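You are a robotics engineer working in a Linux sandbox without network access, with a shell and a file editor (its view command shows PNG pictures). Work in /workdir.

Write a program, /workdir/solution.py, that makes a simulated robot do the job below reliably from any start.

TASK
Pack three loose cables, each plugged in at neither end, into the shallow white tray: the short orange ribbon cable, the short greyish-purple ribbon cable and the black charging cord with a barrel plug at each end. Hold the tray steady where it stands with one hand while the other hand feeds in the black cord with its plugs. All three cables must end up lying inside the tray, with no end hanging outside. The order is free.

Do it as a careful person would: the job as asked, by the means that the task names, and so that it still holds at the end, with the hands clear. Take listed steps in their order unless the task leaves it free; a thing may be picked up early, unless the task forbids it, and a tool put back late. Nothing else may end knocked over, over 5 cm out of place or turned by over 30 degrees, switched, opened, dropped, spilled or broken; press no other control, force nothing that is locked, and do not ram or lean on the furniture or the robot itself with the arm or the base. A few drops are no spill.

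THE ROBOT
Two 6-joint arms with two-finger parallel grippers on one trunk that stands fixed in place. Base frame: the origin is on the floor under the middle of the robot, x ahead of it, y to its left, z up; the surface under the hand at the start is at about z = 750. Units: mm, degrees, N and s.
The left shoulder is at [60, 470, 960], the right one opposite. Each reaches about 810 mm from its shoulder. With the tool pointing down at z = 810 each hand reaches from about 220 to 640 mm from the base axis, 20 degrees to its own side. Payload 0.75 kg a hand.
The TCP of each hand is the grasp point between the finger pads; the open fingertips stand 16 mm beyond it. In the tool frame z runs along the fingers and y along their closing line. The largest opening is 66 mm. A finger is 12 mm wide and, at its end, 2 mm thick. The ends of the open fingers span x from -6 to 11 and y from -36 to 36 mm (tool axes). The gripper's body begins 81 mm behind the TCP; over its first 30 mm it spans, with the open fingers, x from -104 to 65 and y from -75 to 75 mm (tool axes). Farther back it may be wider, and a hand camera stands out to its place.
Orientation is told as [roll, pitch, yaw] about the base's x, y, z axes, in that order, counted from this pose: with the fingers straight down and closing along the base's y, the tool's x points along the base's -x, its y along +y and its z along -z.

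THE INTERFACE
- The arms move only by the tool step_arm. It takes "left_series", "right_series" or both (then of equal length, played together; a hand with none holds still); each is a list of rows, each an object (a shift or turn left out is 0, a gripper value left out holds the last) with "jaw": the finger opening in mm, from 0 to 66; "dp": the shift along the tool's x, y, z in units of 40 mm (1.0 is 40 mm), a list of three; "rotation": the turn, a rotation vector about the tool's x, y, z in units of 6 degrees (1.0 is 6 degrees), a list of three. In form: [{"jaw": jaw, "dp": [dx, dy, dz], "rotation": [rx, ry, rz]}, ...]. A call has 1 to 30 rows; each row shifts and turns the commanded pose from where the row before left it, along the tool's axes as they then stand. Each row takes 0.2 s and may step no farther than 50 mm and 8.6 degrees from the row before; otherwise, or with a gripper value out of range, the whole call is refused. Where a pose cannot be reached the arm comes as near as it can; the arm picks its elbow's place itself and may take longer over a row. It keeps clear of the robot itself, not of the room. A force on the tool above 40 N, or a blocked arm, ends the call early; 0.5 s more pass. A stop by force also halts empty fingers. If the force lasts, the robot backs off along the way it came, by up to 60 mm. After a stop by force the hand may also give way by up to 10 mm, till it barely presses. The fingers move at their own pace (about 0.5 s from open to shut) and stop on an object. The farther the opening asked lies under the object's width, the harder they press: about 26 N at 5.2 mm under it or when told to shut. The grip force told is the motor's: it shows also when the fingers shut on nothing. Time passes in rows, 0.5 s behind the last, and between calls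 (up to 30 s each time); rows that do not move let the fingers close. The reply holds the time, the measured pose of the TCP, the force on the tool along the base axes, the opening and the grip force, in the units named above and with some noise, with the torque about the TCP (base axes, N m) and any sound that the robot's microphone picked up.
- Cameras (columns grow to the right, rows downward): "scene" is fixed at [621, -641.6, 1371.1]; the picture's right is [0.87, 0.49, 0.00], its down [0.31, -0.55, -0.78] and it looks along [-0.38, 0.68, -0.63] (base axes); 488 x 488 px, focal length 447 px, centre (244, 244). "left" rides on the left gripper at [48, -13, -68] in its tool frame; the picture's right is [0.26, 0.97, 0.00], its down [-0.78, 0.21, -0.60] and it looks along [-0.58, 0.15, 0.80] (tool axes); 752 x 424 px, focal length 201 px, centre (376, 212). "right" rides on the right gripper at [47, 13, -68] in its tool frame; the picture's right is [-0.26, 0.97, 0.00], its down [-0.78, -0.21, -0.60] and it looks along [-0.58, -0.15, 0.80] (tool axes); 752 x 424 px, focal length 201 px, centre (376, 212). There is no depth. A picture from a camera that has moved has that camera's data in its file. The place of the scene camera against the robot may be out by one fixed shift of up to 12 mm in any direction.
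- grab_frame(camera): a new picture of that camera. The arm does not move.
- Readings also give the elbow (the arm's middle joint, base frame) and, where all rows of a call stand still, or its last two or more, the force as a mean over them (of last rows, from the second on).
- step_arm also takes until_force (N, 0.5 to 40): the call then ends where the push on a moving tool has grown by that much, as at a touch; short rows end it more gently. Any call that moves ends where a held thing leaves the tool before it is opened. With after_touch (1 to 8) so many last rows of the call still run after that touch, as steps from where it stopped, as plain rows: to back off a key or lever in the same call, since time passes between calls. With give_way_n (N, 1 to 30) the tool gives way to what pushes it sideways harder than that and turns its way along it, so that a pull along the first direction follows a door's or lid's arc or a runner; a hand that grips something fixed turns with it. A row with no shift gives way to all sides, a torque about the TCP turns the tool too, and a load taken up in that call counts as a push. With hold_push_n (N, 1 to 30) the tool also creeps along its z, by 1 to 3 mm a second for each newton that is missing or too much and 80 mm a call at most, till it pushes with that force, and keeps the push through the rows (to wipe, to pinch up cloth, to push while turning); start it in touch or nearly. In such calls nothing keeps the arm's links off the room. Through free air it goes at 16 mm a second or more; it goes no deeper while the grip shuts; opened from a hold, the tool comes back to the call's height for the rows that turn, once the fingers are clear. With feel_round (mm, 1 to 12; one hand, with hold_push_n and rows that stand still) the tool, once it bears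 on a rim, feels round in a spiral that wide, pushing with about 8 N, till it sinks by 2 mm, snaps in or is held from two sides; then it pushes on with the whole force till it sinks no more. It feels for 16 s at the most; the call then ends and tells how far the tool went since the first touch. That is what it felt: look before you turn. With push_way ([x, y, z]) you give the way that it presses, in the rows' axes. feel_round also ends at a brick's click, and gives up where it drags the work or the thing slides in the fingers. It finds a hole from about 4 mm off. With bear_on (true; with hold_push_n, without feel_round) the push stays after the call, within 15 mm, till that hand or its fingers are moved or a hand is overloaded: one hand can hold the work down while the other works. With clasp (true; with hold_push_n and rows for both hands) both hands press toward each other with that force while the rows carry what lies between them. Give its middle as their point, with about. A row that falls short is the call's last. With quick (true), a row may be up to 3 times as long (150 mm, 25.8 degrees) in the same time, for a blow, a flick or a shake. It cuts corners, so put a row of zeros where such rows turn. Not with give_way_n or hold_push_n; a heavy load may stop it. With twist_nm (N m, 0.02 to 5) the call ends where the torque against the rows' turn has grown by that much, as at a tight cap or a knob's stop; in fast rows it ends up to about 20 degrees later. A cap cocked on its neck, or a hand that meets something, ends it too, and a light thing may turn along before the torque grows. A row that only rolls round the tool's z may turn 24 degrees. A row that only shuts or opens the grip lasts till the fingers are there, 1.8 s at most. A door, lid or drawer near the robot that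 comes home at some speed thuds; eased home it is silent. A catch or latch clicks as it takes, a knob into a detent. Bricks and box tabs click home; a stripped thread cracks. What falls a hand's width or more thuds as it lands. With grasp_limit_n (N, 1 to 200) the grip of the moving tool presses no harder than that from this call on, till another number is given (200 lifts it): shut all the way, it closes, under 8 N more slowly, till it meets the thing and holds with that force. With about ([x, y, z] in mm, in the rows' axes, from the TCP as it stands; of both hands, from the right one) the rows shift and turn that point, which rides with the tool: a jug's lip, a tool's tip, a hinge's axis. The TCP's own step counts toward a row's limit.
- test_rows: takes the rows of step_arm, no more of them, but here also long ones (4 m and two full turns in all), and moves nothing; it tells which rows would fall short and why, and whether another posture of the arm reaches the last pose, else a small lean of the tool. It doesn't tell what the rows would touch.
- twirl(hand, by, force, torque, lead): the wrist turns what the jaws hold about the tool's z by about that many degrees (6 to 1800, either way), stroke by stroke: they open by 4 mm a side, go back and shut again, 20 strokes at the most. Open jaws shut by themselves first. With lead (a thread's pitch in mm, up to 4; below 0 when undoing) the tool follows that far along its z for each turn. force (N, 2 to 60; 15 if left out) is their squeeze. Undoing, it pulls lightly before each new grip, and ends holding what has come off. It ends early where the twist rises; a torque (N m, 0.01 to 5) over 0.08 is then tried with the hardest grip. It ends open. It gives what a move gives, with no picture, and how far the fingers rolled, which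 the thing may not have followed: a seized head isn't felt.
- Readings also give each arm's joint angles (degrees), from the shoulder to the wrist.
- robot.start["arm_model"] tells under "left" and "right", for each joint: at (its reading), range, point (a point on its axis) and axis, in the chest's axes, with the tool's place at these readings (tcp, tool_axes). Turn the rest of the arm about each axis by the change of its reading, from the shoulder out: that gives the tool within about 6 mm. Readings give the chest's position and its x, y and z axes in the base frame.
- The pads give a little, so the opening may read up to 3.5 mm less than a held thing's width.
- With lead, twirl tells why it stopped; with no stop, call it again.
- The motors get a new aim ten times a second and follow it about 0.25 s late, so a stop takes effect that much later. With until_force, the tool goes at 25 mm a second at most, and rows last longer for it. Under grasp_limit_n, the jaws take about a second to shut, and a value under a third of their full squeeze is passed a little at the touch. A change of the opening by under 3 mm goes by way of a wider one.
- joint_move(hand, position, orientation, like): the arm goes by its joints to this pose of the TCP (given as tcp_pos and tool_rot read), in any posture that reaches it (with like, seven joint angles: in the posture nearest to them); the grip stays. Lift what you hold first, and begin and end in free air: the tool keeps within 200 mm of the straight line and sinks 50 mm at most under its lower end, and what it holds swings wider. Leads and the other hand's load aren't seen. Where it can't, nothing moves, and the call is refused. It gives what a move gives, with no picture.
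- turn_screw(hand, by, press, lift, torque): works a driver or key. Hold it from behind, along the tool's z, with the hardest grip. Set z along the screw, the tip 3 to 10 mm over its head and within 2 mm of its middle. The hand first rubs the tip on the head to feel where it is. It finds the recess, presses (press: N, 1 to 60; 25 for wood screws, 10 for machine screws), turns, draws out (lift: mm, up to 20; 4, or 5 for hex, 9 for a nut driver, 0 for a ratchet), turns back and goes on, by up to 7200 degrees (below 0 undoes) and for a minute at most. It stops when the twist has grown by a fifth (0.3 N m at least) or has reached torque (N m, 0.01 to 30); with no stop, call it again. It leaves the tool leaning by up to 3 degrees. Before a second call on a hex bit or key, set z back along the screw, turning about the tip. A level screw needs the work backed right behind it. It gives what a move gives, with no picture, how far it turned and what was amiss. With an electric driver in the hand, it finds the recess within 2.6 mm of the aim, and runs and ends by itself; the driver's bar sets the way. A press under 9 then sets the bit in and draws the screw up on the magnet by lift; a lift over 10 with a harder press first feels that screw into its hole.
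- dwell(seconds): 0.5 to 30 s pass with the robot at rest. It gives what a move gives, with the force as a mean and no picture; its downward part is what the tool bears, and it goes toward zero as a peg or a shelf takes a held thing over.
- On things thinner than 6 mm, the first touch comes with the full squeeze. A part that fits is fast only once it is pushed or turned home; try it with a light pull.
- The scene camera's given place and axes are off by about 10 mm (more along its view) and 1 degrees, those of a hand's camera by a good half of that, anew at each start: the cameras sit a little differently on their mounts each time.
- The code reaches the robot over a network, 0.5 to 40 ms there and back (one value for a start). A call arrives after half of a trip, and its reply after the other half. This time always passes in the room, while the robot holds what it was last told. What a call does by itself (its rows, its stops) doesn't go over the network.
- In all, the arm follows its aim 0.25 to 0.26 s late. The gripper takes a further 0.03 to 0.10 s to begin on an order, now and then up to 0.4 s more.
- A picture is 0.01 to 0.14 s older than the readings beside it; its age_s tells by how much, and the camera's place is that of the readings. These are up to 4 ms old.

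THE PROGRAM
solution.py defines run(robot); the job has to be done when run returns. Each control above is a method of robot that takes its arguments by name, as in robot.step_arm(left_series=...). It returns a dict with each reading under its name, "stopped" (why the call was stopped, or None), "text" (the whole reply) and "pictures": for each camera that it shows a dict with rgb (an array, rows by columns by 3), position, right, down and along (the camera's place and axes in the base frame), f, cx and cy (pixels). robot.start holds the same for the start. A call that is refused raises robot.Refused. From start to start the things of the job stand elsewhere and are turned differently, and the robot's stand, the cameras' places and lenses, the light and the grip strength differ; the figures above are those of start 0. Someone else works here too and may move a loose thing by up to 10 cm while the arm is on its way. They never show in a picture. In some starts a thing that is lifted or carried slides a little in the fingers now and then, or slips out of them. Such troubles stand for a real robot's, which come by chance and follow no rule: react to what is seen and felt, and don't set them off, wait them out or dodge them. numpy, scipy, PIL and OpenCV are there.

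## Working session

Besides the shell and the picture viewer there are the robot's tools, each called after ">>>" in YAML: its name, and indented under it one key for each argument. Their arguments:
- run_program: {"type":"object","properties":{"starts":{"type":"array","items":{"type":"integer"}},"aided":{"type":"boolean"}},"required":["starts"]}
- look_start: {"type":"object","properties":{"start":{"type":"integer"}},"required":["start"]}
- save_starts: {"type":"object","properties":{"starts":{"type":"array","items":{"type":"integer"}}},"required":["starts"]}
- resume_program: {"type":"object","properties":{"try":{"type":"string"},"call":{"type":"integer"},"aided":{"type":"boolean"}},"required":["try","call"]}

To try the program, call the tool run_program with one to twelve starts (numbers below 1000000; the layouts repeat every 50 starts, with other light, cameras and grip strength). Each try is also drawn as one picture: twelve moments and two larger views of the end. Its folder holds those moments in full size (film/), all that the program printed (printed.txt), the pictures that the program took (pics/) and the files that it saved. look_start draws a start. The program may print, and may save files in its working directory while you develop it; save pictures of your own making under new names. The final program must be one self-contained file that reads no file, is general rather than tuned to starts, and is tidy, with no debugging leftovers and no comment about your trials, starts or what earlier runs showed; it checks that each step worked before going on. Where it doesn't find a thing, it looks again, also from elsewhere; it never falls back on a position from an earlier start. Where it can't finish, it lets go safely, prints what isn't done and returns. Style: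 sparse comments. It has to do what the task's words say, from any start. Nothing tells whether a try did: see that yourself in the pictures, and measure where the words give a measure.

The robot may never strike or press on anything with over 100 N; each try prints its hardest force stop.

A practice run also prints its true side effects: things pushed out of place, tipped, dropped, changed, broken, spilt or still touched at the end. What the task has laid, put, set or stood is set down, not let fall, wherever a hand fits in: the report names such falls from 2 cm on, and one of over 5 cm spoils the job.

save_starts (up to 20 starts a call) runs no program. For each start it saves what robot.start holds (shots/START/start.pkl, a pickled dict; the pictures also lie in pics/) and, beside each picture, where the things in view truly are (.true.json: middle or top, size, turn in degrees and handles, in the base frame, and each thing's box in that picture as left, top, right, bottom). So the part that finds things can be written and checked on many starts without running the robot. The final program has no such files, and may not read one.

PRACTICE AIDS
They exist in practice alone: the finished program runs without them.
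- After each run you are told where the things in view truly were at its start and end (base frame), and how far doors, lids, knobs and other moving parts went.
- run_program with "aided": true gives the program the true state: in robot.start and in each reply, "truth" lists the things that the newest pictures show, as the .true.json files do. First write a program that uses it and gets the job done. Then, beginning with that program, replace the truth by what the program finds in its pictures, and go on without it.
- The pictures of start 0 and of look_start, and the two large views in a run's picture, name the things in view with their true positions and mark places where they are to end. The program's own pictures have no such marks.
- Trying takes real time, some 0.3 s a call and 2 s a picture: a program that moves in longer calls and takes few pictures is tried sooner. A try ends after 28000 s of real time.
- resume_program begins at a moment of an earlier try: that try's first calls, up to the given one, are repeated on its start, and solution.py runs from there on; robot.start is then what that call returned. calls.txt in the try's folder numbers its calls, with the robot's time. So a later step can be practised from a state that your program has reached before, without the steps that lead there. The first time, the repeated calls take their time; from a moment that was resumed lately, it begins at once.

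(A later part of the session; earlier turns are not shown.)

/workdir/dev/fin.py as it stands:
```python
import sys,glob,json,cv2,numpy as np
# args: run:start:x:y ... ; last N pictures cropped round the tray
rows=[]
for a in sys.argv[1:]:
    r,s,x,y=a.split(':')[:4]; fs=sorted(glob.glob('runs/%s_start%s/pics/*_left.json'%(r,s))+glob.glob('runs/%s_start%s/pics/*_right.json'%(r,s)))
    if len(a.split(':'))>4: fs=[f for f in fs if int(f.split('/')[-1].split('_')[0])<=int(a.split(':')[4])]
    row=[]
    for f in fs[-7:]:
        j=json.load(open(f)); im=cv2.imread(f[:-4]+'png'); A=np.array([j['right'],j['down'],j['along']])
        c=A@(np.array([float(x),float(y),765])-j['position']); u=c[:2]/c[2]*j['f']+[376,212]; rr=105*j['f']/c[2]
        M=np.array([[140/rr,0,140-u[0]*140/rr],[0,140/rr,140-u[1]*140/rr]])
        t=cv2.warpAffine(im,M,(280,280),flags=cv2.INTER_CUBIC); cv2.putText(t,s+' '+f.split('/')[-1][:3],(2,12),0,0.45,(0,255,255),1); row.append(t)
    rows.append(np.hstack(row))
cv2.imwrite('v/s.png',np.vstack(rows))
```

View /workdir/v/s.png

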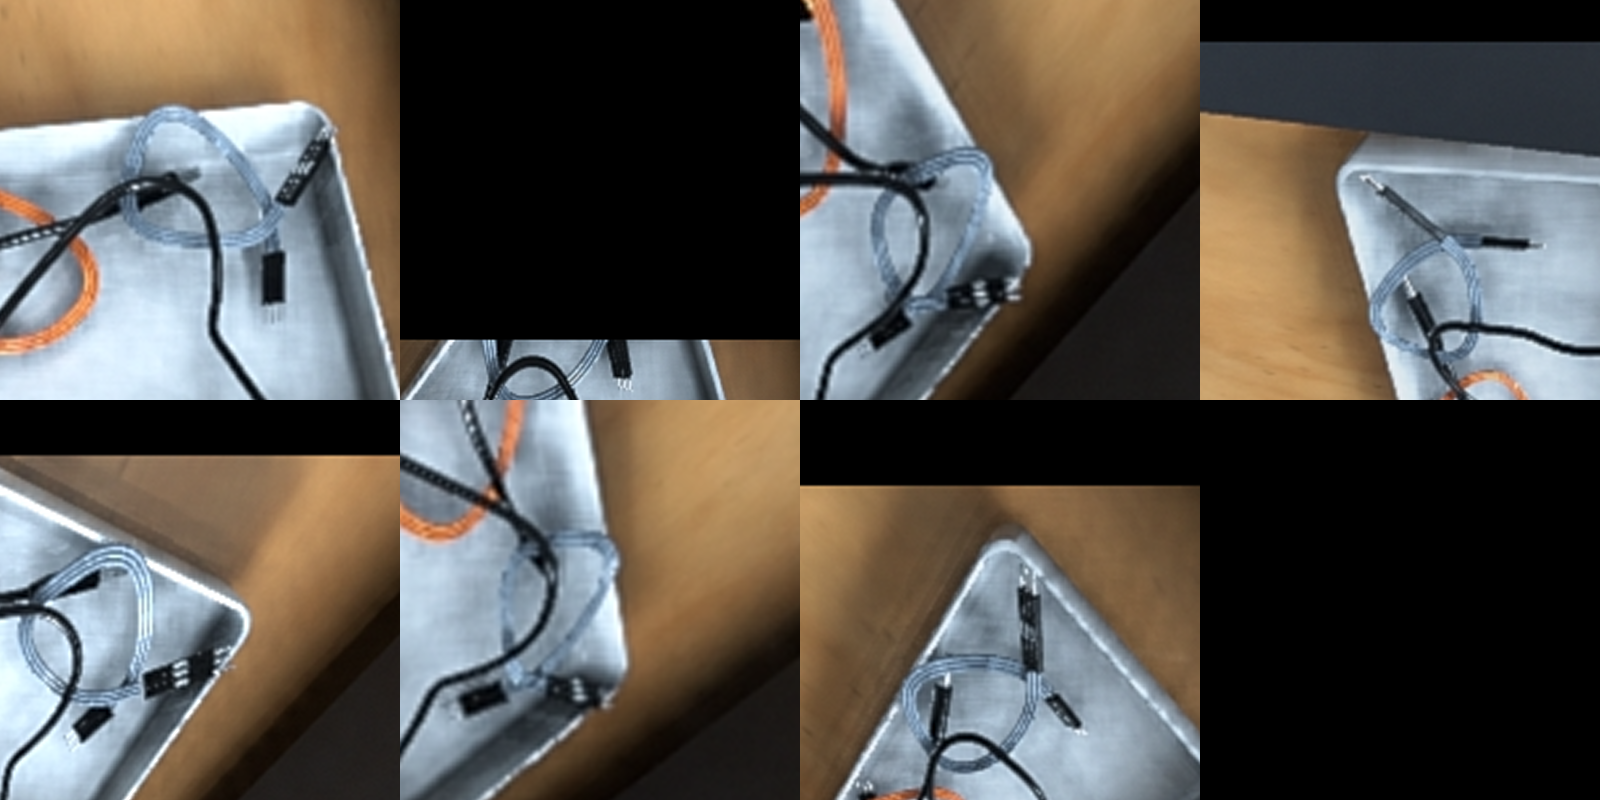

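```bash
cd /workdir; cp solution.py v/solution_030.py
```

```text
(no output)
```

>>> run_program:
  starts: [731903,48217,560121,9126,204879,45,46,47,48,49]

```text
start 731903: the program ran to its end; ended at 856 s after 364 calls; force stops 0; side effects: none; picture: runs/031_start731903/film.png
truly, at the start (base frame, mm): rainbow jumper ribbon middle [443.0, -11.0, 757.0]; cube tray middle [412.0, 105.0, 760.0], turned -9.0 degrees; purple jumper ribbon middle [469.0, 387.0, 754.0]; barrel plug middle [479.0, -45.0, 753.0], turned 93.0 degrees; barrel plug middle [295.0, -240.0, 753.0], turned -114.0 degrees; spare power lead middle [399.0, -146.0, 753.0]; rainbow ribbon plug middle [460.0, 23.0, 751.0], turned 179.0 degrees; purple ribbon connector middle [453.0, 357.0, 754.0], turned -89.0 degrees; mini screwdriver middle [660.0, 31.0, 756.0], turned -106.0 degrees; near silicone mat middle [668.0, 13.0, 752.0], turned -88.0 degrees; purple ribbon plug middle [453.0, 413.0, 754.0], turned 180.0 degrees; small blue cube middle [700.0, 11.0, 772.0], turned -113.0 degrees; white ribbon connector middle [596.0, 233.0, 753.0], turned -85.0 degrees; white jumper ribbon middle [598.0, 308.0, 771.0]
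truly, at the end (base frame, mm): rainbow jumper ribbon middle [378.0, 129.0, 761.0]; cube tray middle [411.0, 103.0, 760.0], turned -7.0 degrees; purple jumper ribbon middle [454.0, 89.0, 758.0]; barrel plug middle [360.0, 73.0, 758.0], turned -114.0 degrees; barrel plug middle [418.0, 97.0, 758.0], turned 67.0 degrees; navy ribbon plug middle [603.0, 361.0, 768.0], turned -89.0 degrees; white jumper ribbon middle [598.0, 308.0, 771.0]; rainbow ribbon connector middle [350.0, 113.0, 755.0], turned 159.0 degrees; white ribbon plug middle [621.0, 359.0, 768.0], turned -89.0 degrees; rainbow ribbon plug middle [422.0, 119.0, 755.0], turned 96.0 degrees; purple ribbon plug middle [441.0, 117.0, 758.0], turned 173.0 degrees; spare power lead middle [396.0, 99.0, 760.0]; short capacitor middle [642.0, 352.0, 768.0], turned -89.0 degrees; white ribbon connector middle [596.0, 233.0, 753.0], turned -85.0 degrees; wired breadboard middle [641.0, 338.0, 756.0], turned -89.0 degrees; medium capacitor middle [652.0, 360.0, 769.0], turned -89.0 degrees
truly, parts that move: laptop altgr key slides from 0 (shut) to 1 (open) mm: -0 at the start, -0 to -0 on the way, -0 at the end; laptop space key slides from 0 (shut) to 1 (open) mm: -0 at the start, -0 to -0 on the way, -0 at the end; laptop down key slides from 0 (shut) to 1 (open) mm: -0 at the start, -0 to -0 on the way, -0 at the end
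All three cables lie in the tray.

start 48217: the program ran to its end; ended at 1068 s after 453 calls; force stops 0; side effects: none; picture: runs/031_start48217/film.png
truly, at the start (base frame, mm): rainbow jumper ribbon middle [393.0, -10.0, 753.0]; cube tray middle [294.0, 141.0, 760.0], turned 104.0 degrees; purple jumper ribbon middle [419.0, 387.0, 754.0]; barrel plug middle [431.0, -38.0, 753.0], turned -67.0 degrees; barrel plug middle [294.0, -249.0, 753.0], turned 58.0 degrees; purple ribbon connector middle [403.0, 357.0, 754.0], turned -89.0 degrees; white jumper ribbon middle [548.0, 308.0, 771.0]; white ribbon connector middle [546.0, 233.0, 753.0], turned -85.0 degrees; purple ribbon plug middle [403.0, 413.0, 754.0], turned 180.0 degrees; spare power lead middle [345.0, -147.0, 753.0]; rainbow ribbon connector middle [410.0, -29.0, 753.0], turned -91.0 degrees; short capacitor middle [592.0, 352.0, 768.0], turned -89.0 degrees; wired breadboard middle [591.0, 338.0, 756.0], turned -89.0 degrees; rainbow ribbon plug middle [410.0, 23.0, 751.0], turned -135.0 degrees; grey jumper wire middle [614.0, 378.0, 792.0]; medium capacitor middle [602.0, 360.0, 769.0], turned -89.0 degrees
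truly, at the end (base frame, mm): rainbow jumper ribbon middle [267.0, 151.0, 757.0]; cube tray middle [292.0, 141.0, 760.0], turned 105.0 degrees; purple jumper ribbon middle [331.0, 99.0, 758.0]; barrel plug middle [304.0, 99.0, 761.0], turned -35.0 degrees; barrel plug middle [309.0, 151.0, 759.0], turned 116.0 degrees; navy ribbon plug middle [553.0, 361.0, 768.0], turned -89.0 degrees; white jumper ribbon middle [548.0, 308.0, 771.0]; rainbow ribbon plug middle [300.0, 180.0, 755.0], turned -81.0 degrees; white ribbon plug middle [571.0, 359.0, 768.0], turned -89.0 degrees; spare power lead middle [292.0, 155.0, 761.0]; short capacitor middle [592.0, 352.0, 768.0], turned -89.0 degrees; grey jumper wire middle [614.0, 378.0, 792.0]; medium capacitor middle [602.0, 360.0, 769.0], turned -89.0 degrees; white ribbon connector middle [546.0, 233.0, 753.0], turned -85.0 degrees; wired breadboard middle [591.0, 338.0, 756.0], turned -89.0 degrees; controller board middle [596.0, 392.0, 760.0], turned 91.0 degrees
truly, parts that move: number pad delete key slides from 0 (shut) to 1 (open) mm: -0 at the start, -0 to -0 on the way, -0 at the end; number pad send key slides from 0 (shut) to 1 (open) mm: -0 at the start, -0 to -0 on the way, -0 at the end; number pad zero key slides from 0 (shut) to 1 (open) mm: -0 at the start, -0 to -0 on the way, -0 at the end; laptop space key slides from 0 (shut) to 1 (open) mm: -0 at the start, -0 to -0 on the way, -0 at the end; laptop b key slides from 0 (shut) to 1 (open) mm: -0 at the start, -0 to -0 on the way, -0 at the end; laptop ctrl key slides from 0 (shut) to 1 (open) mm: -0 at the start, -0 to -0 on the way, -0 at the end; laptop n key slides from 0 (shut) to 1 (open) mm: -0 at the start, -0 to -0 on the way, -0 at the end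; laptop shift key slides from 0 (shut) to 1 (open) mm: -0 at the start, -0 to -0 on the way, -0 at the end
Setback: the fingers have missed their grip
All three cables lie in the tray.

start 560121: the program ran to its end; ended at 719 s after 309 calls; force stops 0; side effects: none; picture: runs/031_start560121/film.png
truly, at the start (base frame, mm): rainbow jumper ribbon middle [346.0, -16.0, 756.0]; cube tray middle [300.0, 224.0, 760.0], turned 113.0 degrees; purple jumper ribbon middle [369.0, 387.0, 754.0]; barrel plug middle [395.0, -109.0, 753.0], turned 80.0 degrees; barrel plug middle [326.0, -145.0, 753.0], turned 53.0 degrees; white jumper ribbon middle [498.0, 309.0, 771.0]; purple ribbon connector middle [353.0, 357.0, 754.0], turned -89.0 degrees; navy ribbon plug middle [503.0, 361.0, 768.0], turned -89.0 degrees; purple ribbon plug middle [352.0, 413.0, 754.0], turned 180.0 degrees; white ribbon plug middle [521.0, 359.0, 768.0], turned -89.0 degrees; grey jumper wire middle [564.0, 378.0, 792.0]; short capacitor middle [542.0, 353.0, 768.0], turned -89.0 degrees; white ribbon connector middle [496.0, 234.0, 753.0], turned -85.0 degrees; medium capacitor middle [552.0, 361.0, 769.0], turned -89.0 degrees; navy jumper ribbon middle [580.0, 359.0, 792.0]; wired breadboard middle [541.0, 338.0, 756.0], turned -89.0 degrees
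truly, at the end (base frame, mm): rainbow jumper ribbon middle [301.0, 202.0, 759.0]; cube tray middle [301.0, 223.0, 760.0], turned 113.0 degrees; purple jumper ribbon middle [334.0, 183.0, 758.0]; barrel plug middle [320.0, 168.0, 759.0], turned -39.0 degrees; barrel plug middle [310.0, 212.0, 758.0], turned 103.0 degrees; navy ribbon plug middle [503.0, 361.0, 768.0], turned -89.0 degrees; rainbow ribbon plug middle [325.0, 236.0, 756.0], turned 129.0 degrees; white jumper ribbon middle [498.0, 309.0, 771.0]; spare power lead middle [297.0, 225.0, 765.0]; violet ribbon plug middle [510.0, 356.0, 768.0], turned -89.0 degrees; white ribbon plug middle [521.0, 359.0, 768.0], turned -89.0 degrees; purple ribbon plug middle [324.0, 211.0, 758.0], turned 166.0 degrees; short capacitor middle [542.0, 353.0, 768.0], turned -89.0 degrees; grey jumper wire middle [564.0, 378.0, 792.0]; medium capacitor middle [552.0, 361.0, 769.0], turned -89.0 degrees; rainbow ribbon connector middle [310.0, 186.0, 755.0], turned -108.0 degrees
truly, parts that move: laptop space key slides from 0 (shut) to 1 (open) mm: -0 at the start, -0 to -0 on the way, -0 at the end; number pad send key slides from 0 (shut) to 1 (open) mm: -0 at the start, -0 to -0 on the way, -0 at the end; laptop fn key slides from 0 (shut) to 1 (open) mm: -0 at the start, -0 to -0 on the way, -0 at the end; laptop alt key slides from 0 (shut) to 1 (open) mm: -0 at the start, -0 to -0 on the way, -0 at the end; laptop ctrl key slides from 0 (shut) to 1 (open) mm: -0 at the start, -0 to -0 on the way, -0 at the end; laptop z key slides from 0 (shut) to 1 (open) mm: -0 at the start, -0 to -0 on the way, -0 at the end; laptop shift key slides from 0 (shut) to 1 (open) mm: -0 at the start, -0 to -0 on the way, -0 at the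 end; laptop lid turns from 0 (shut) to 130 (open) degrees: 106 at the start, 106 to 106 on the way, 106 at the end
All three cables lie in the tray.

start 9126: the program ran to its end; ended at 653 s after 272 calls; force stops 0; side effects: none; picture: runs/031_start9126/film.png
truly, at the start (base frame, mm): rainbow jumper ribbon middle [346.0, -16.0, 756.0]; cube tray middle [285.0, 147.0, 760.0], turned -84.0 degrees; purple jumper ribbon middle [369.0, 387.0, 754.0]; barrel plug middle [447.0, -165.0, 753.0], turned -115.0 degrees; barrel plug middle [358.0, -350.0, 753.0], turned -100.0 degrees; rainbow ribbon connector middle [360.0, -29.0, 751.0], turned -90.0 degrees; spare power lead middle [404.0, -178.0, 754.0]; rainbow ribbon plug middle [360.0, 23.0, 751.0], turned 179.0 degrees; white ribbon connector middle [496.0, 233.0, 753.0], turned -85.0 degrees; purple ribbon connector middle [353.0, 357.0, 754.0], turned -89.0 degrees; mini screwdriver middle [560.0, 31.0, 756.0], turned -106.0 degrees; white jumper ribbon middle [498.0, 308.0, 771.0]; near silicone mat middle [568.0, 13.0, 752.0], turned -88.0 degrees; small blue cube middle [600.0, 11.0, 772.0], turned -113.0 degrees; navy ribbon plug middle [503.0, 361.0, 768.0], turned -89.0 degrees; violet ribbon plug middle [510.0, 356.0, 768.0], turned -89.0 degrees
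truly, at the end (base frame, mm): rainbow jumper ribbon middle [289.0, 162.0, 760.0]; cube tray middle [284.0, 143.0, 760.0], turned -84.0 degrees; purple jumper ribbon middle [293.0, 104.0, 758.0]; barrel plug middle [304.0, 136.0, 757.0], turned -102.0 degrees; barrel plug middle [263.0, 168.0, 757.0], turned 121.0 degrees; navy ribbon plug middle [503.0, 361.0, 768.0], turned -89.0 degrees; white jumper ribbon middle [498.0, 308.0, 771.0]; white ribbon plug middle [521.0, 359.0, 768.0], turned -89.0 degrees; short capacitor middle [542.0, 353.0, 768.0], turned -89.0 degrees; grey jumper wire middle [564.0, 378.0, 792.0]; medium capacitor middle [552.0, 360.0, 769.0], turned -89.0 degrees; wired breadboard middle [541.0, 338.0, 756.0], turned -89.0 degrees; rainbow ribbon plug middle [263.0, 195.0, 756.0], turned 86.0 degrees; controller board middle [546.0, 392.0, 760.0], turned 91.0 degrees; spare power lead middle [279.0, 174.0, 764.0]; navy jumper ribbon middle [580.0, 359.0, 792.0]
truly, parts that move: laptop space key slides from 0 (shut) to 1 (open) mm: -0 at the start, -0 to -0 on the way, -0 at the end; laptop ctrl key slides from 0 (shut) to 1 (open) mm: -0 at the start, -0 to -0 on the way, -0 at the end; laptop shift key slides from 0 (shut) to 1 (open) mm: -0 at the start, -0 to -0 on the way, -0 at the end; laptop caps key slides from 0 (shut) to 1 (open) mm: -0 at the start, -0 to -0 on the way, -0 at the end; laptop tab key slides from 0 (shut) to 1 (open) mm: -0 at the start, -0 to -0 on the way, -0 at the end; number pad send key slides from 0 (shut) to 1 (open) mm: -0 at the start, -0 to -0 on the way, -0 at the end; number pad delete key slides from 0 (shut) to 1 (open) mm: -0 at the start, -0 to -0 on the way, -0 at the end; number pad three key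 slides from 0 (shut) to 1 (open) mm: -0 at the start, -0 to -0 on the way, -0 at the end
All three cables lie in the tray.

start 204879: the program ran to its end; ended at 854 s after 354 calls; force stops 0; side effects: none; picture: runs/031_start204879/film.png
truly, at the start (base frame, mm): rainbow jumper ribbon middle [395.0, 55.0, 754.0]; cube tray middle [306.0, 184.0, 760.0], turned 85.0 degrees; purple jumper ribbon middle [419.0, 437.0, 754.0]; barrel plug middle [459.0, 41.0, 753.0], turned -11.0 degrees; barrel plug middle [334.0, -67.0, 753.0], turned -3.0 degrees; spare power lead middle [310.0, 23.0, 753.0]; rainbow ribbon connector middle [410.0, 21.0, 751.0], turned -90.0 degrees; rainbow ribbon plug middle [410.0, 73.0, 752.0], turned -67.0 degrees; purple ribbon connector middle [403.0, 407.0, 754.0], turned -89.0 degrees; mini screwdriver middle [610.0, 81.0, 756.0], turned -106.0 degrees; near silicone mat middle [618.0, 63.0, 752.0], turned -88.0 degrees; white jumper ribbon middle [548.0, 358.0, 771.0]; white ribbon connector middle [546.0, 283.0, 753.0], turned -85.0 degrees; small blue cube middle [650.0, 61.0, 772.0], turned -113.0 degrees; short capacitor middle [592.0, 402.0, 768.0], turned -89.0 degrees; grey jumper wire middle [614.0, 428.0, 792.0]
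truly, at the end (base frame, mm): rainbow jumper ribbon middle [297.0, 157.0, 759.0]; cube tray middle [316.0, 185.0, 760.0], turned 81.0 degrees; purple jumper ribbon middle [347.0, 225.0, 761.0]; barrel plug middle [359.0, 190.0, 759.0], turned -59.0 degrees; barrel plug middle [315.0, 198.0, 757.0], turned -174.0 degrees; purple ribbon plug middle [373.0, 239.0, 758.0], turned -17.0 degrees; purple ribbon connector middle [365.0, 202.0, 758.0], turned -85.0 degrees; white jumper ribbon middle [548.0, 358.0, 771.0]; spare power lead middle [321.0, 178.0, 761.0]; rainbow ribbon plug middle [291.0, 180.0, 761.0], turned 49.0 degrees; navy ribbon plug middle [553.0, 411.0, 768.0], turned -89.0 degrees; rainbow ribbon connector middle [333.0, 162.0, 755.0], turned -17.0 degrees; white ribbon plug middle [571.0, 409.0, 768.0], turned -89.0 degrees; white ribbon connector middle [546.0, 283.0, 753.0], turned -85.0 degrees; short capacitor middle [592.0, 402.0, 768.0], turned -89.0 degrees; wired breadboard middle [591.0, 388.0, 756.0], turned -89.0 degrees
truly, parts that move: laptop space key slides from 0 (shut) to 1 (open) mm: -0 at the start, -0 to -0 on the way, -0 at the end; laptop altgr key slides from 0 (shut) to 1 (open) mm: -0 at the start, -0 to -0 on the way, -0 at the end; laptop left key slides from 0 (shut) to 1 (open) mm: -0 at the start, -0 to -0 on the way, -0 at the end; laptop down key slides from 0 (shut) to 1 (open) mm: -0 at the start, -0 to -0 on the way, -0 at the end; laptop right key slides from 0 (shut) to 1 (open) mm: -0 at the start, -0 to -0 on the way, -0 at the end; laptop slash key slides from 0 (shut) to 1 (open) mm: -0 at the start, -0 to -0 on the way, -0 at the end; number pad zero key slides from 0 (shut) to 1 (open) mm: -0 at the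 start, -0 to -0 on the way, -0 at the end; laptop alt key slides from 0 (shut) to 1 (open) mm: -0 at the start, -0 to -0 on the way, -0 at the end
All three cables lie in the tray.

start 45: the program ran to its end; ended at 894 s after 391 calls; force stops 0; side effects: none; picture: runs/031_start45/film.png
truly, at the start (base frame, mm): rainbow jumper ribbon middle [430.0, -48.0, 755.0]; cube tray middle [321.0, 192.0, 760.0], turned -140.0 degrees; purple jumper ribbon middle [419.0, 337.0, 754.0]; barrel plug middle [444.0, -172.0, 753.0], turned -83.0 degrees; barrel plug middle [355.0, -223.0, 753.0], turned -76.0 degrees; spare power lead middle [365.0, -105.0, 753.0]; rainbow ribbon connector middle [411.0, -80.0, 753.0], turned -87.0 degrees; rainbow ribbon plug middle [408.0, -27.0, 753.0], turned -171.0 degrees; purple ribbon connector middle [403.0, 307.0, 754.0], turned -89.0 degrees; purple ribbon plug middle [402.0, 363.0, 754.0], turned 180.0 degrees; white jumper ribbon middle [548.0, 259.0, 771.0]; white ribbon connector middle [546.0, 184.0, 753.0], turned -85.0 degrees; navy ribbon plug middle [553.0, 311.0, 768.0], turned -89.0 degrees; violet ribbon plug middle [560.0, 306.0, 768.0], turned -89.0 degrees; grey jumper wire middle [614.0, 328.0, 792.0]; wired breadboard middle [591.0, 288.0, 756.0], turned -89.0 degrees
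truly, at the end (base frame, mm): rainbow jumper ribbon middle [344.0, 211.0, 758.0]; cube tray middle [320.0, 193.0, 760.0], turned -140.0 degrees; purple jumper ribbon middle [284.0, 177.0, 759.0]; barrel plug middle [351.0, 171.0, 760.0], turned -29.0 degrees; barrel plug middle [323.0, 212.0, 760.0], turned 166.0 degrees; rainbow ribbon plug middle [328.0, 228.0, 756.0], turned 146.0 degrees; rainbow ribbon connector middle [306.0, 204.0, 756.0], turned -124.0 degrees; spare power lead middle [314.0, 182.0, 763.0]; navy ribbon plug middle [553.0, 311.0, 768.0], turned -89.0 degrees; purple ribbon plug middle [260.0, 167.0, 758.0], turned -109.0 degrees; violet ribbon plug middle [560.0, 306.0, 768.0], turned -89.0 degrees; white jumper ribbon middle [548.0, 259.0, 771.0]; white ribbon plug middle [571.0, 309.0, 768.0], turned -89.0 degrees; purple ribbon connector middle [280.0, 145.0, 758.0], turned -55.0 degrees; load resistor middle [592.0, 311.0, 768.0], turned -89.0 degrees; short capacitor middle [592.0, 303.0, 768.0], turned -89.0 degrees
truly, parts that move: laptop right key slides from 0 (shut) to 1 (open) mm: -0 at the start, -0 to -0 on the way, -0 at the end; laptop down key slides from 0 (shut) to 1 (open) mm: -0 at the start, -0 to -0 on the way, -0 at the end; laptop left key slides from 0 (shut) to 1 (open) mm: -0 at the start, -0 to -0 on the way, -0 at the end; laptop altgr key slides from 0 (shut) to 1 (open) mm: -0 at the start, -0 to -0 on the way, -0 at the end; number pad zero key slides from 0 (shut) to 1 (open) mm: -0 at the start, -0 to -0 on the way, -0 at the end; number pad delete key slides from 0 (shut) to 1 (open) mm: -0 at the start, -0 to -0 on the way, -0 at the end; number pad send key slides from 0 (shut) to 1 (open) mm: -0 at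 the start, -0 to -0 on the way, -0 at the end; laptop alt key slides from 0 (shut) to 1 (open) mm: -0 at the start, -0 to -0 on the way, -0 at the end
All three cables lie in the tray.

start 46: the program ran to its end; ended at 702 s after 296 calls; force stops 0; side effects: none; picture: runs/031_start46/film.png
truly, at the start (base frame, mm): rainbow jumper ribbon middle [346.0, -16.0, 756.0]; cube tray middle [271.0, 110.0, 760.0], turned 67.0 degrees; purple jumper ribbon middle [369.0, 387.0, 754.0]; barrel plug middle [378.0, -165.0, 753.0], turned -83.0 degrees; barrel plug middle [313.0, -300.0, 753.0], turned 60.0 degrees; spare power lead middle [288.0, -217.0, 753.0]; rainbow ribbon plug middle [360.0, 23.0, 751.0], turned 179.0 degrees; rainbow ribbon connector middle [360.0, -29.0, 751.0], turned -90.0 degrees; white ribbon connector middle [496.0, 233.0, 753.0], turned -85.0 degrees; purple ribbon connector middle [353.0, 357.0, 754.0], turned -89.0 degrees; white jumper ribbon middle [498.0, 308.0, 771.0]; navy ribbon plug middle [503.0, 361.0, 768.0], turned -89.0 degrees; white ribbon plug middle [521.0, 359.0, 768.0], turned -89.0 degrees; short capacitor middle [542.0, 353.0, 768.0], turned -89.0 degrees; wired breadboard middle [541.0, 338.0, 756.0], turned -89.0 degrees; mini screwdriver middle [560.0, 31.0, 756.0], turned -106.0 degrees
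truly, at the end (base frame, mm): rainbow jumper ribbon middle [272.0, 58.0, 760.0]; cube tray middle [272.0, 112.0, 760.0], turned 67.0 degrees; purple jumper ribbon middle [287.0, 143.0, 758.0]; barrel plug middle [251.0, 86.0, 758.0], turned -127.0 degrees; barrel plug middle [277.0, 126.0, 759.0], turned 131.0 degrees; navy ribbon plug middle [503.0, 361.0, 768.0], turned -89.0 degrees; white jumper ribbon middle [498.0, 308.0, 771.0]; white ribbon plug middle [521.0, 359.0, 768.0], turned -89.0 degrees; short capacitor middle [542.0, 353.0, 768.0], turned -89.0 degrees; grey jumper wire middle [564.0, 378.0, 792.0]; medium capacitor middle [552.0, 360.0, 769.0], turned -89.0 degrees; wired breadboard middle [541.0, 338.0, 756.0], turned -89.0 degrees; controller board middle [546.0, 392.0, 760.0], turned 91.0 degrees; navy jumper ribbon middle [580.0, 359.0, 792.0]; white ribbon connector middle [496.0, 233.0, 753.0], turned -85.0 degrees; tall capacitor middle [579.0, 354.0, 774.0], turned -89.0 degrees
truly, parts that move: laptop ctrl key slides from 0 (shut) to 1 (open) mm: -0 at the start, -0 to -0 on the way, -0 at the end; laptop shift key slides from 0 (shut) to 1 (open) mm: -0 at the start, -0 to -0 on the way, -0 at the end; laptop space key slides from 0 (shut) to 1 (open) mm: -0 at the start, -0 to -0 on the way, -0 at the end; laptop m key slides from 0 (shut) to 1 (open) mm: -0 at the start, -0 to -0 on the way, -0 at the end; laptop n key slides from 0 (shut) to 1 (open) mm: -0 at the start, -0 to -0 on the way, -0 at the end; laptop alt key slides from 0 (shut) to 1 (open) mm: -0 at the start, -0 to -0 on the way, -0 at the end; laptop b key slides from 0 (shut) to 1 (open) mm: -0 at the start, -0 to -0 on the way, -0 at the end; laptop altgr key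 slides from 0 (shut) to 1 (open) mm: -0 at the start, -0 to -0 on the way, -0 at the end
All three cables lie in the tray.

start 47: the program ran to its end; ended at 839 s after 362 calls; force stops 0; side effects: none; picture: runs/031_start47/film.png
truly, at the start (base frame, mm): rainbow jumper ribbon middle [446.0, -16.0, 756.0]; cube tray middle [335.0, 183.0, 760.0], turned 142.0 degrees; purple jumper ribbon middle [469.0, 387.0, 754.0]; barrel plug middle [534.0, -104.0, 753.0], turned -56.0 degrees; barrel plug middle [501.0, -249.0, 753.0], turned 12.0 degrees; spare power lead middle [435.0, -149.0, 753.0]; rainbow ribbon plug middle [460.0, 23.0, 751.0], turned 179.0 degrees; purple ribbon connector middle [453.0, 357.0, 754.0], turned -89.0 degrees; purple ribbon plug middle [453.0, 413.0, 754.0], turned 180.0 degrees; white ribbon connector middle [596.0, 233.0, 753.0], turned -85.0 degrees; white jumper ribbon middle [598.0, 308.0, 771.0]; mini screwdriver middle [660.0, 31.0, 756.0], turned -106.0 degrees; near silicone mat middle [668.0, 13.0, 752.0], turned -88.0 degrees; small blue cube middle [700.0, 11.0, 772.0], turned -113.0 degrees
truly, at the end (base frame, mm): rainbow jumper ribbon middle [307.0, 201.0, 759.0]; cube tray middle [340.0, 184.0, 760.0], turned 142.0 degrees; purple jumper ribbon middle [358.0, 161.0, 758.0]; barrel plug middle [309.0, 181.0, 767.0], turned 129.0 degrees; barrel plug middle [327.0, 215.0, 757.0], turned 125.0 degrees; rainbow ribbon plug middle [308.0, 243.0, 756.0], turned -162.0 degrees; spare power lead middle [337.0, 193.0, 762.0]; rainbow ribbon connector middle [325.0, 192.0, 755.0], turned -73.0 degrees; purple ribbon plug middle [341.0, 185.0, 758.0], turned -175.0 degrees; purple ribbon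 connector middle [337.0, 134.0, 758.0], turned -96.0 degrees; navy ribbon plug middle [603.0, 361.0, 768.0], turned -89.0 degrees; white jumper ribbon middle [598.0, 308.0, 771.0]; white ribbon plug middle [621.0, 359.0, 768.0], turned -89.0 degrees; white ribbon connector middle [596.0, 233.0, 753.0], turned -85.0 degrees; wired breadboard middle [641.0, 338.0, 756.0], turned -89.0 degrees; controller board middle [646.0, 392.0, 760.0], turned 91.0 degrees
truly, parts that move: number pad zero key slides from 0 (shut) to 1 (open) mm: -0 at the start, -0 to -0 on the way, -0 at the end; number pad delete key slides from 0 (shut) to 1 (open) mm: -0 at the start, -0 to -0 on the way, -0 at the end; number pad send key slides from 0 (shut) to 1 (open) mm: -0 at the start, -0 to -0 on the way, -0 at the end; laptop right key slides from 0 (shut) to 1 (open) mm: -0 at the start, -0 to -0 on the way, -0 at the end; number pad one key slides from 0 (shut) to 1 (open) mm: -0 at the start, -0 to -0 on the way, -0 at the end; laptop end key slides from 0 (shut) to 1 (open) mm: -0 at the start, -0 to -0 on the way, -0 at the end; laptop down key slides from 0 (shut) to 1 (open) mm: -0 at the start, -0 to -0 on the way, -0 at the end; laptop space key slides from 0 (shut) to 1 (open) mm: -0 at the start, -0 to -0 on the way, -0 at the end
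Setback: stopped in row 8 (right hand): the held thing left the tool; the commanded pose is now the measured one
All three cables lie in the tray.

start 48: the program ran to its end; ended at 900 s after 393 calls; force stops 0; side effects: none; picture: runs/031_start48/film.png
truly, at the start (base frame, mm): rainbow jumper ribbon middle [349.0, 32.0, 755.0]; cube tray middle [342.0, 187.0, 760.0], turned -89.0 degrees; purple jumper ribbon middle [369.0, 437.0, 754.0]; barrel plug middle [446.0, -148.0, 753.0], turned -96.0 degrees; barrel plug middle [290.0, -245.0, 753.0], turned 83.0 degrees; spare power lead middle [367.0, -190.0, 753.0]; rainbow ribbon connector middle [360.0, 21.0, 751.0], turned -91.0 degrees; rainbow ribbon plug middle [360.0, 73.0, 751.0], turned 180.0 degrees; white ribbon connector middle [496.0, 283.0, 753.0], turned -85.0 degrees; white jumper ribbon middle [498.0, 358.0, 771.0]; purple ribbon connector middle [353.0, 407.0, 754.0], turned -89.0 degrees; mini screwdriver middle [560.0, 81.0, 756.0], turned -106.0 degrees; purple ribbon plug middle [353.0, 463.0, 754.0], turned 180.0 degrees; near silicone mat middle [568.0, 63.0, 752.0], turned -88.0 degrees; short capacitor middle [542.0, 403.0, 768.0], turned -89.0 degrees; wired breadboard middle [541.0, 388.0, 756.0], turned -89.0 degrees
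truly, at the end (base frame, mm): rainbow jumper ribbon middle [319.0, 197.0, 760.0]; cube tray middle [341.0, 188.0, 760.0], turned -89.0 degrees; purple jumper ribbon middle [328.0, 135.0, 760.0]; barrel plug middle [338.0, 186.0, 759.0], turned 23.0 degrees; barrel plug middle [313.0, 133.0, 757.0], turned -172.0 degrees; white jumper ribbon middle [498.0, 358.0, 771.0]; navy ribbon plug middle [503.0, 411.0, 768.0], turned -89.0 degrees; rainbow ribbon plug middle [363.0, 210.0, 759.0], turned 80.0 degrees; white ribbon plug middle [521.0, 409.0, 768.0], turned -89.0 degrees; spare power lead middle [332.0, 188.0, 764.0]; white ribbon connector middle [496.0, 283.0, 753.0], turned -85.0 degrees; short capacitor middle [542.0, 403.0, 768.0], turned -89.0 degrees; rainbow ribbon connector middle [312.0, 181.0, 757.0], turned -162.0 degrees; grey jumper wire middle [564.0, 428.0, 792.0]; wired breadboard middle [541.0, 388.0, 756.0], turned -89.0 degrees; medium capacitor middle [552.0, 410.0, 769.0], turned -89.0 degrees
truly, parts that move: laptop space key slides from 0 (shut) to 1 (open) mm: -0 at the start, -0 to -0 on the way, -0 at the end; laptop n key slides from 0 (shut) to 1 (open) mm: -0 at the start, -0 to -0 on the way, -0 at the end; laptop h key slides from 0 (shut) to 1 (open) mm: -0 at the start, -0 to -0 on the way, -0 at the end; laptop m key slides from 0 (shut) to 1 (open) mm: -0 at the start, -0 to -0 on the way, -0 at the end; laptop fn key slides from 0 (shut) to 1 (open) mm: -0 at the start, -0 to -0 on the way, -0 at the end; laptop z key slides from 0 (shut) to 1 (open) mm: -0 at the start, -0 to -0 on the way, -0 at the end; laptop left key slides from 0 (shut) to 1 (open) mm: -0 at the start, -0 to -0 on the way, -0 at the end; laptop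 altgr key slides from 0 (shut) to 1 (open) mm: -0 at the start, -0 to -0 on the way, -0 at the end
All three cables lie in the tray.

start 49: the program ran to its end; ended at 938 s after 412 calls; force stops 0; side effects: none; picture: runs/031_start49/film.png
truly, at the start (base frame, mm): rainbow jumper ribbon middle [354.0, -20.0, 756.0]; cube tray middle [346.0, 158.0, 760.0], turned -80.0 degrees; purple jumper ribbon middle [369.0, 387.0, 754.0]; barrel plug middle [421.0, -104.0, 754.0], turned 3.0 degrees; barrel plug middle [278.0, -136.0, 753.0], turned -86.0 degrees; white ribbon connector middle [496.0, 233.0, 753.0], turned -85.0 degrees; purple ribbon connector middle [353.0, 357.0, 754.0], turned -89.0 degrees; white jumper ribbon middle [498.0, 308.0, 771.0]; spare power lead middle [296.0, -54.0, 756.0]; rainbow ribbon plug middle [360.0, 23.0, 751.0], turned 179.0 degrees; purple ribbon plug middle [353.0, 413.0, 754.0], turned 180.0 degrees; rainbow ribbon connector middle [360.0, -29.0, 751.0], turned -91.0 degrees; short capacitor middle [542.0, 353.0, 768.0], turned -89.0 degrees; wired breadboard middle [541.0, 338.0, 756.0], turned -89.0 degrees; medium capacitor middle [552.0, 360.0, 769.0], turned -89.0 degrees; grey jumper wire middle [564.0, 378.0, 792.0]
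truly, at the end (base frame, mm): rainbow jumper ribbon middle [341.0, 197.0, 760.0]; cube tray middle [345.0, 158.0, 760.0], turned -80.0 degrees; purple jumper ribbon middle [345.0, 109.0, 760.0]; barrel plug middle [362.0, 102.0, 758.0], turned -100.0 degrees; barrel plug middle [367.0, 156.0, 757.0], turned 0.0 degrees; navy ribbon plug middle [503.0, 361.0, 768.0], turned -89.0 degrees; white jumper ribbon middle [498.0, 308.0, 771.0]; rainbow ribbon connector middle [341.0, 208.0, 755.0], turned 54.0 degrees; white ribbon plug middle [521.0, 359.0, 768.0], turned -89.0 degrees; short capacitor middle [542.0, 353.0, 768.0], turned -89.0 degrees; grey jumper wire middle [564.0, 378.0, 792.0]; medium capacitor middle [552.0, 360.0, 769.0], turned -89.0 degrees; wired breadboard middle [541.0, 338.0, 756.0], turned -89.0 degrees; controller board middle [546.0, 392.0, 760.0], turned 91.0 degrees; rainbow ribbon plug middle [311.0, 164.0, 756.0], turned -96.0 degrees; spare power lead middle [349.0, 155.0, 762.0]
truly, parts that move: number pad send key slides from 0 (shut) to 1 (open) mm: -0 at the start, -0 to -0 on the way, -0 at the end; laptop left key slides from 0 (shut) to 1 (open) mm: -0 at the start, -0 to -0 on the way, -0 at the end; laptop altgr key slides from 0 (shut) to 1 (open) mm: -0 at the start, -0 to -0 on the way, -0 at the end; laptop alt key slides from 0 (shut) to 1 (open) mm: -0 at the start, -0 to -0 on the way, -0 at the end; laptop fn key slides from 0 (shut) to 1 (open) mm: -0 at the start, -0 to -0 on the way, -0 at the end; laptop ctrl key slides from 0 (shut) to 1 (open) mm: -0 at the start, -0 to -0 on the way, -0 at the end; number pad delete key slides from 0 (shut) to 1 (open) mm: -0 at the start, -0 to -0 on the way, -0 at the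 end; number pad two key slides from 0 (shut) to 1 (open) mm: -0 at the start, -0 to -0 on the way, -0 at the end
Setback: the left hand does not get to its place
All three cables lie in the tray.
```

```bash
cd /workdir; python3 dev/fin.py 031:731903:411:103 031:48217:292:141 031:560121:301:223 031:9126:284:143 031:204879:316:185 031:45:320:193 031:46:272:112 031:47:340:184 031:48:341:188 031:49:345:158; python3 -c "
import cv2,numpy as np
im=cv2.imread('v/s.png'); c=np.hstack([im[:,i*280:(i+1)*280] for i in (0,1,3,5)])
cv2.imwrite('v/s.png',cv2.resize(np.hstack([c[:1400],c[1400:]]),None,fx=0.85,fy=0.85,interpolation=cv2.INTER_AREA))"
```

```text
(no output)
```

View /workdir/v/s.png

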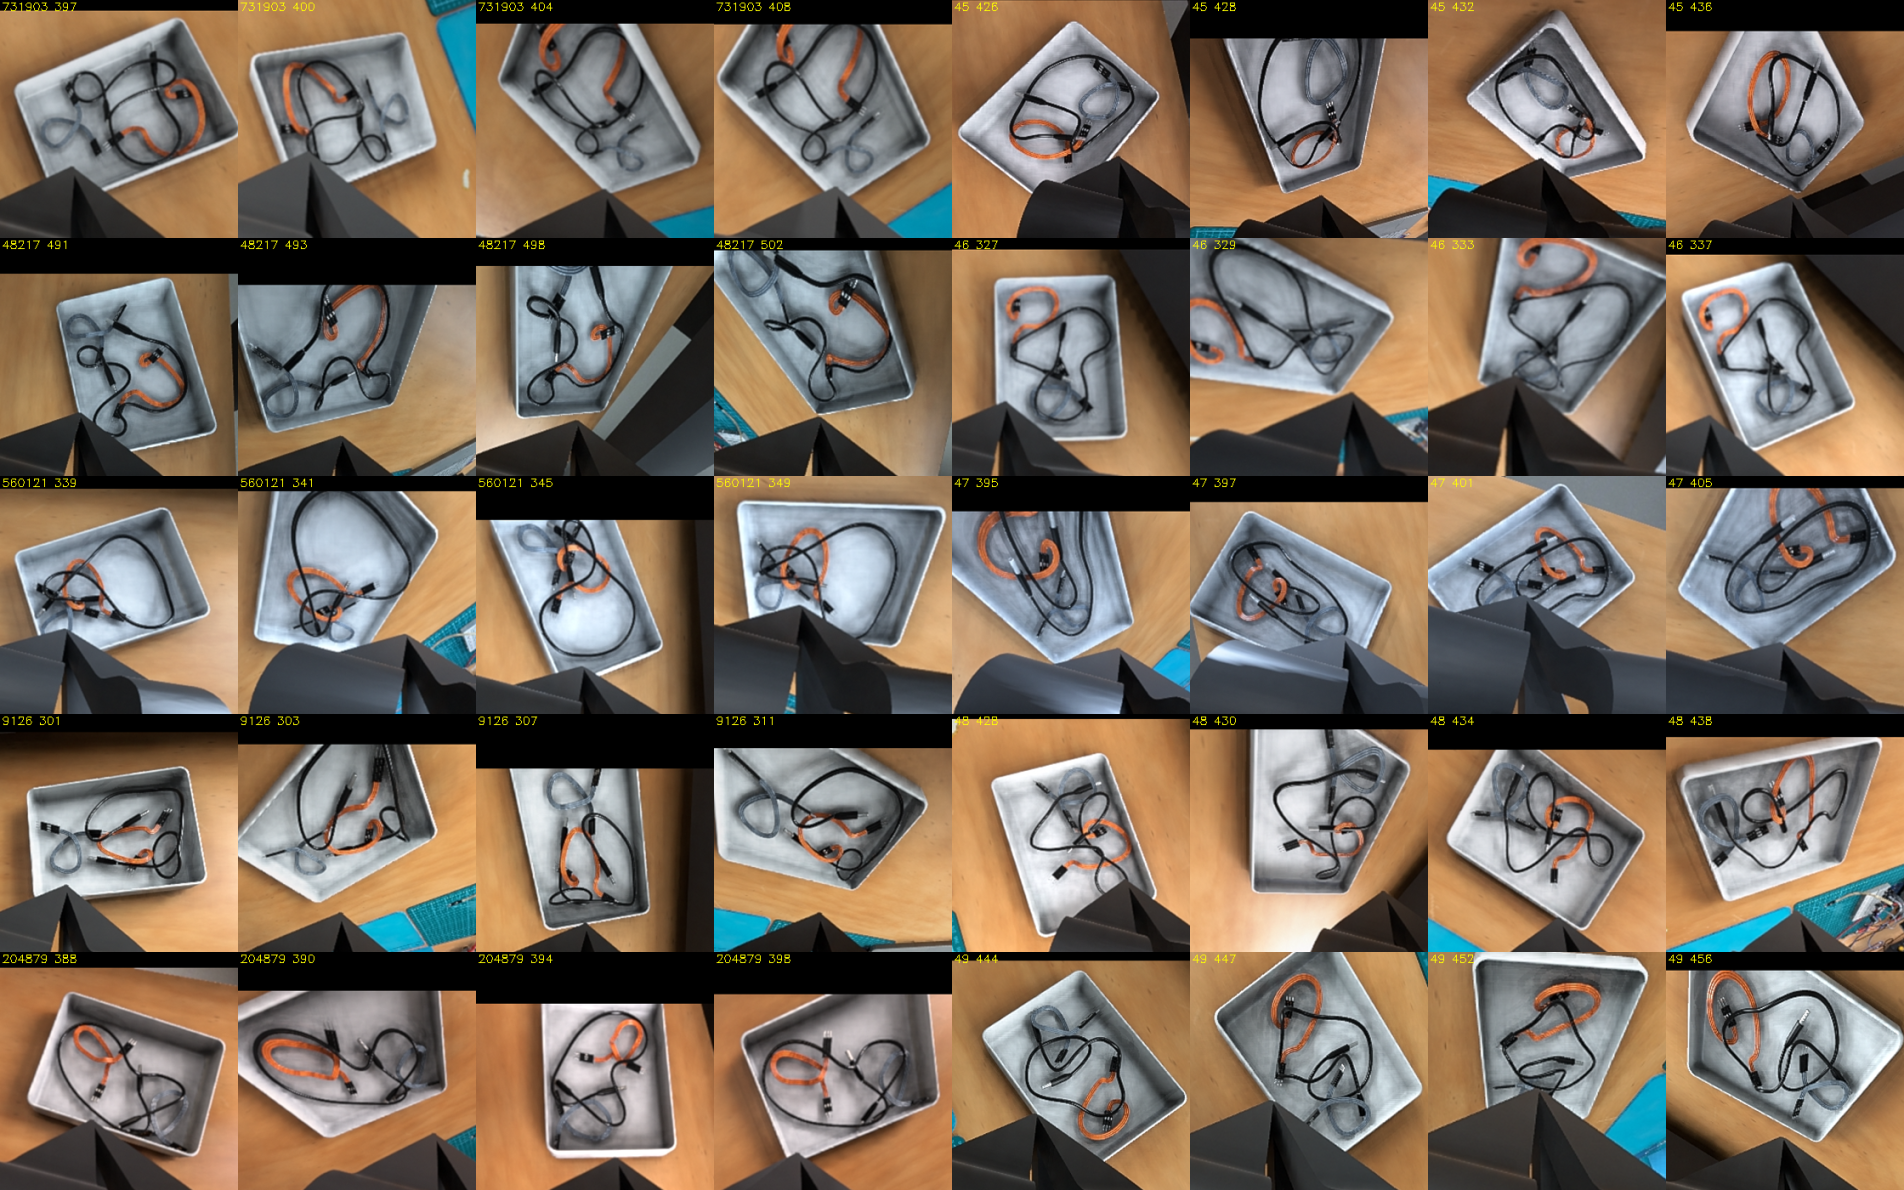

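View /workdir/runs/031_start49/film.png

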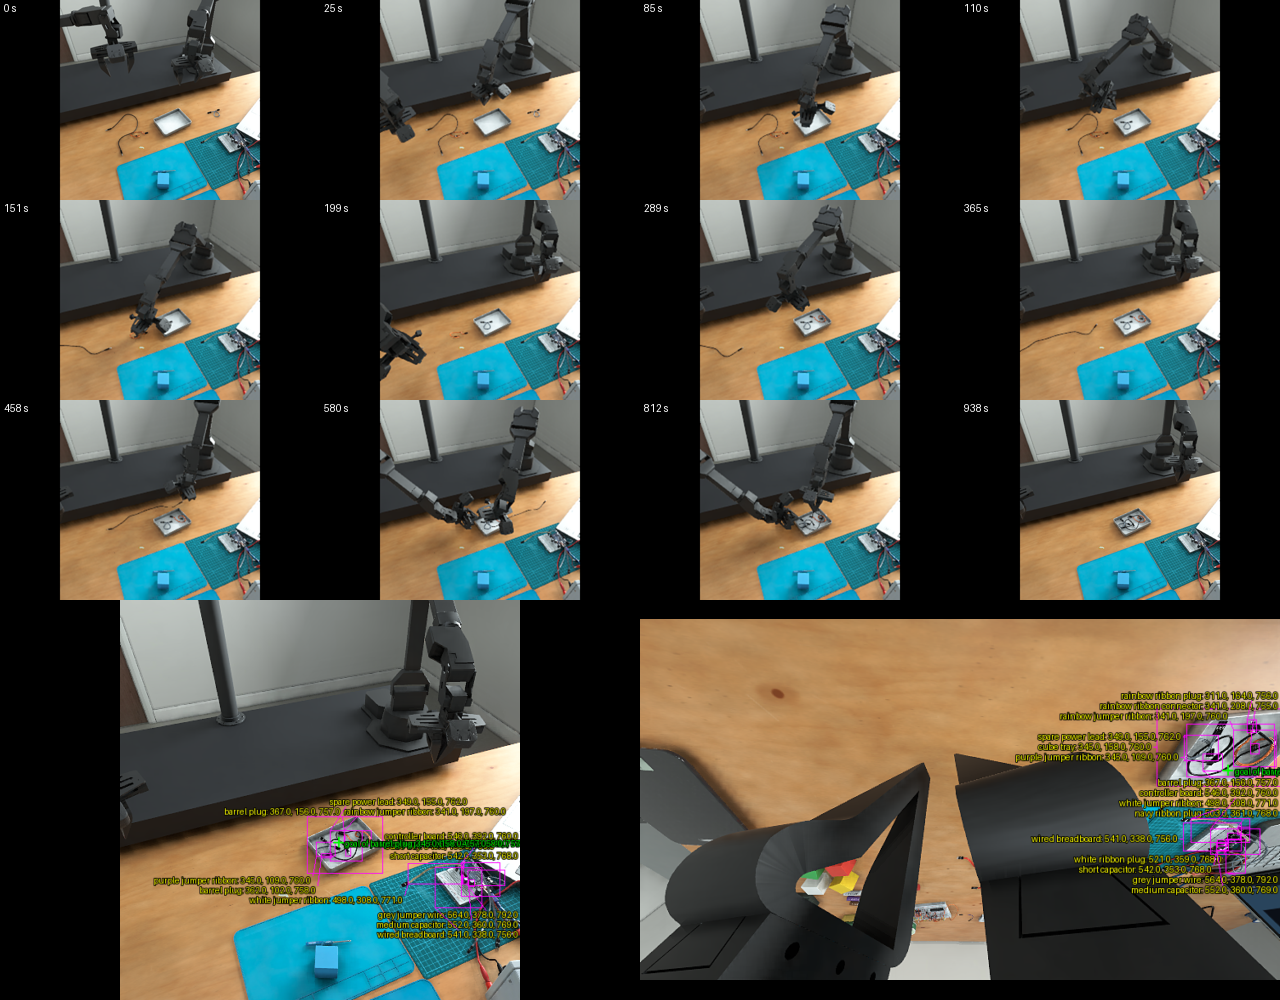

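```bash
cd /workdir; md5sum solution.py runs/030_start35/solution.py runs/031_start49/solution.py
```

```text
a9ee526414548bab3f25fcf24c504ae2  solution.py
a9ee526414548bab3f25fcf24c504ae2  runs/030_start35/solution.py
a9ee526414548bab3f25fcf24c504ae2  runs/031_start49/solution.py
```

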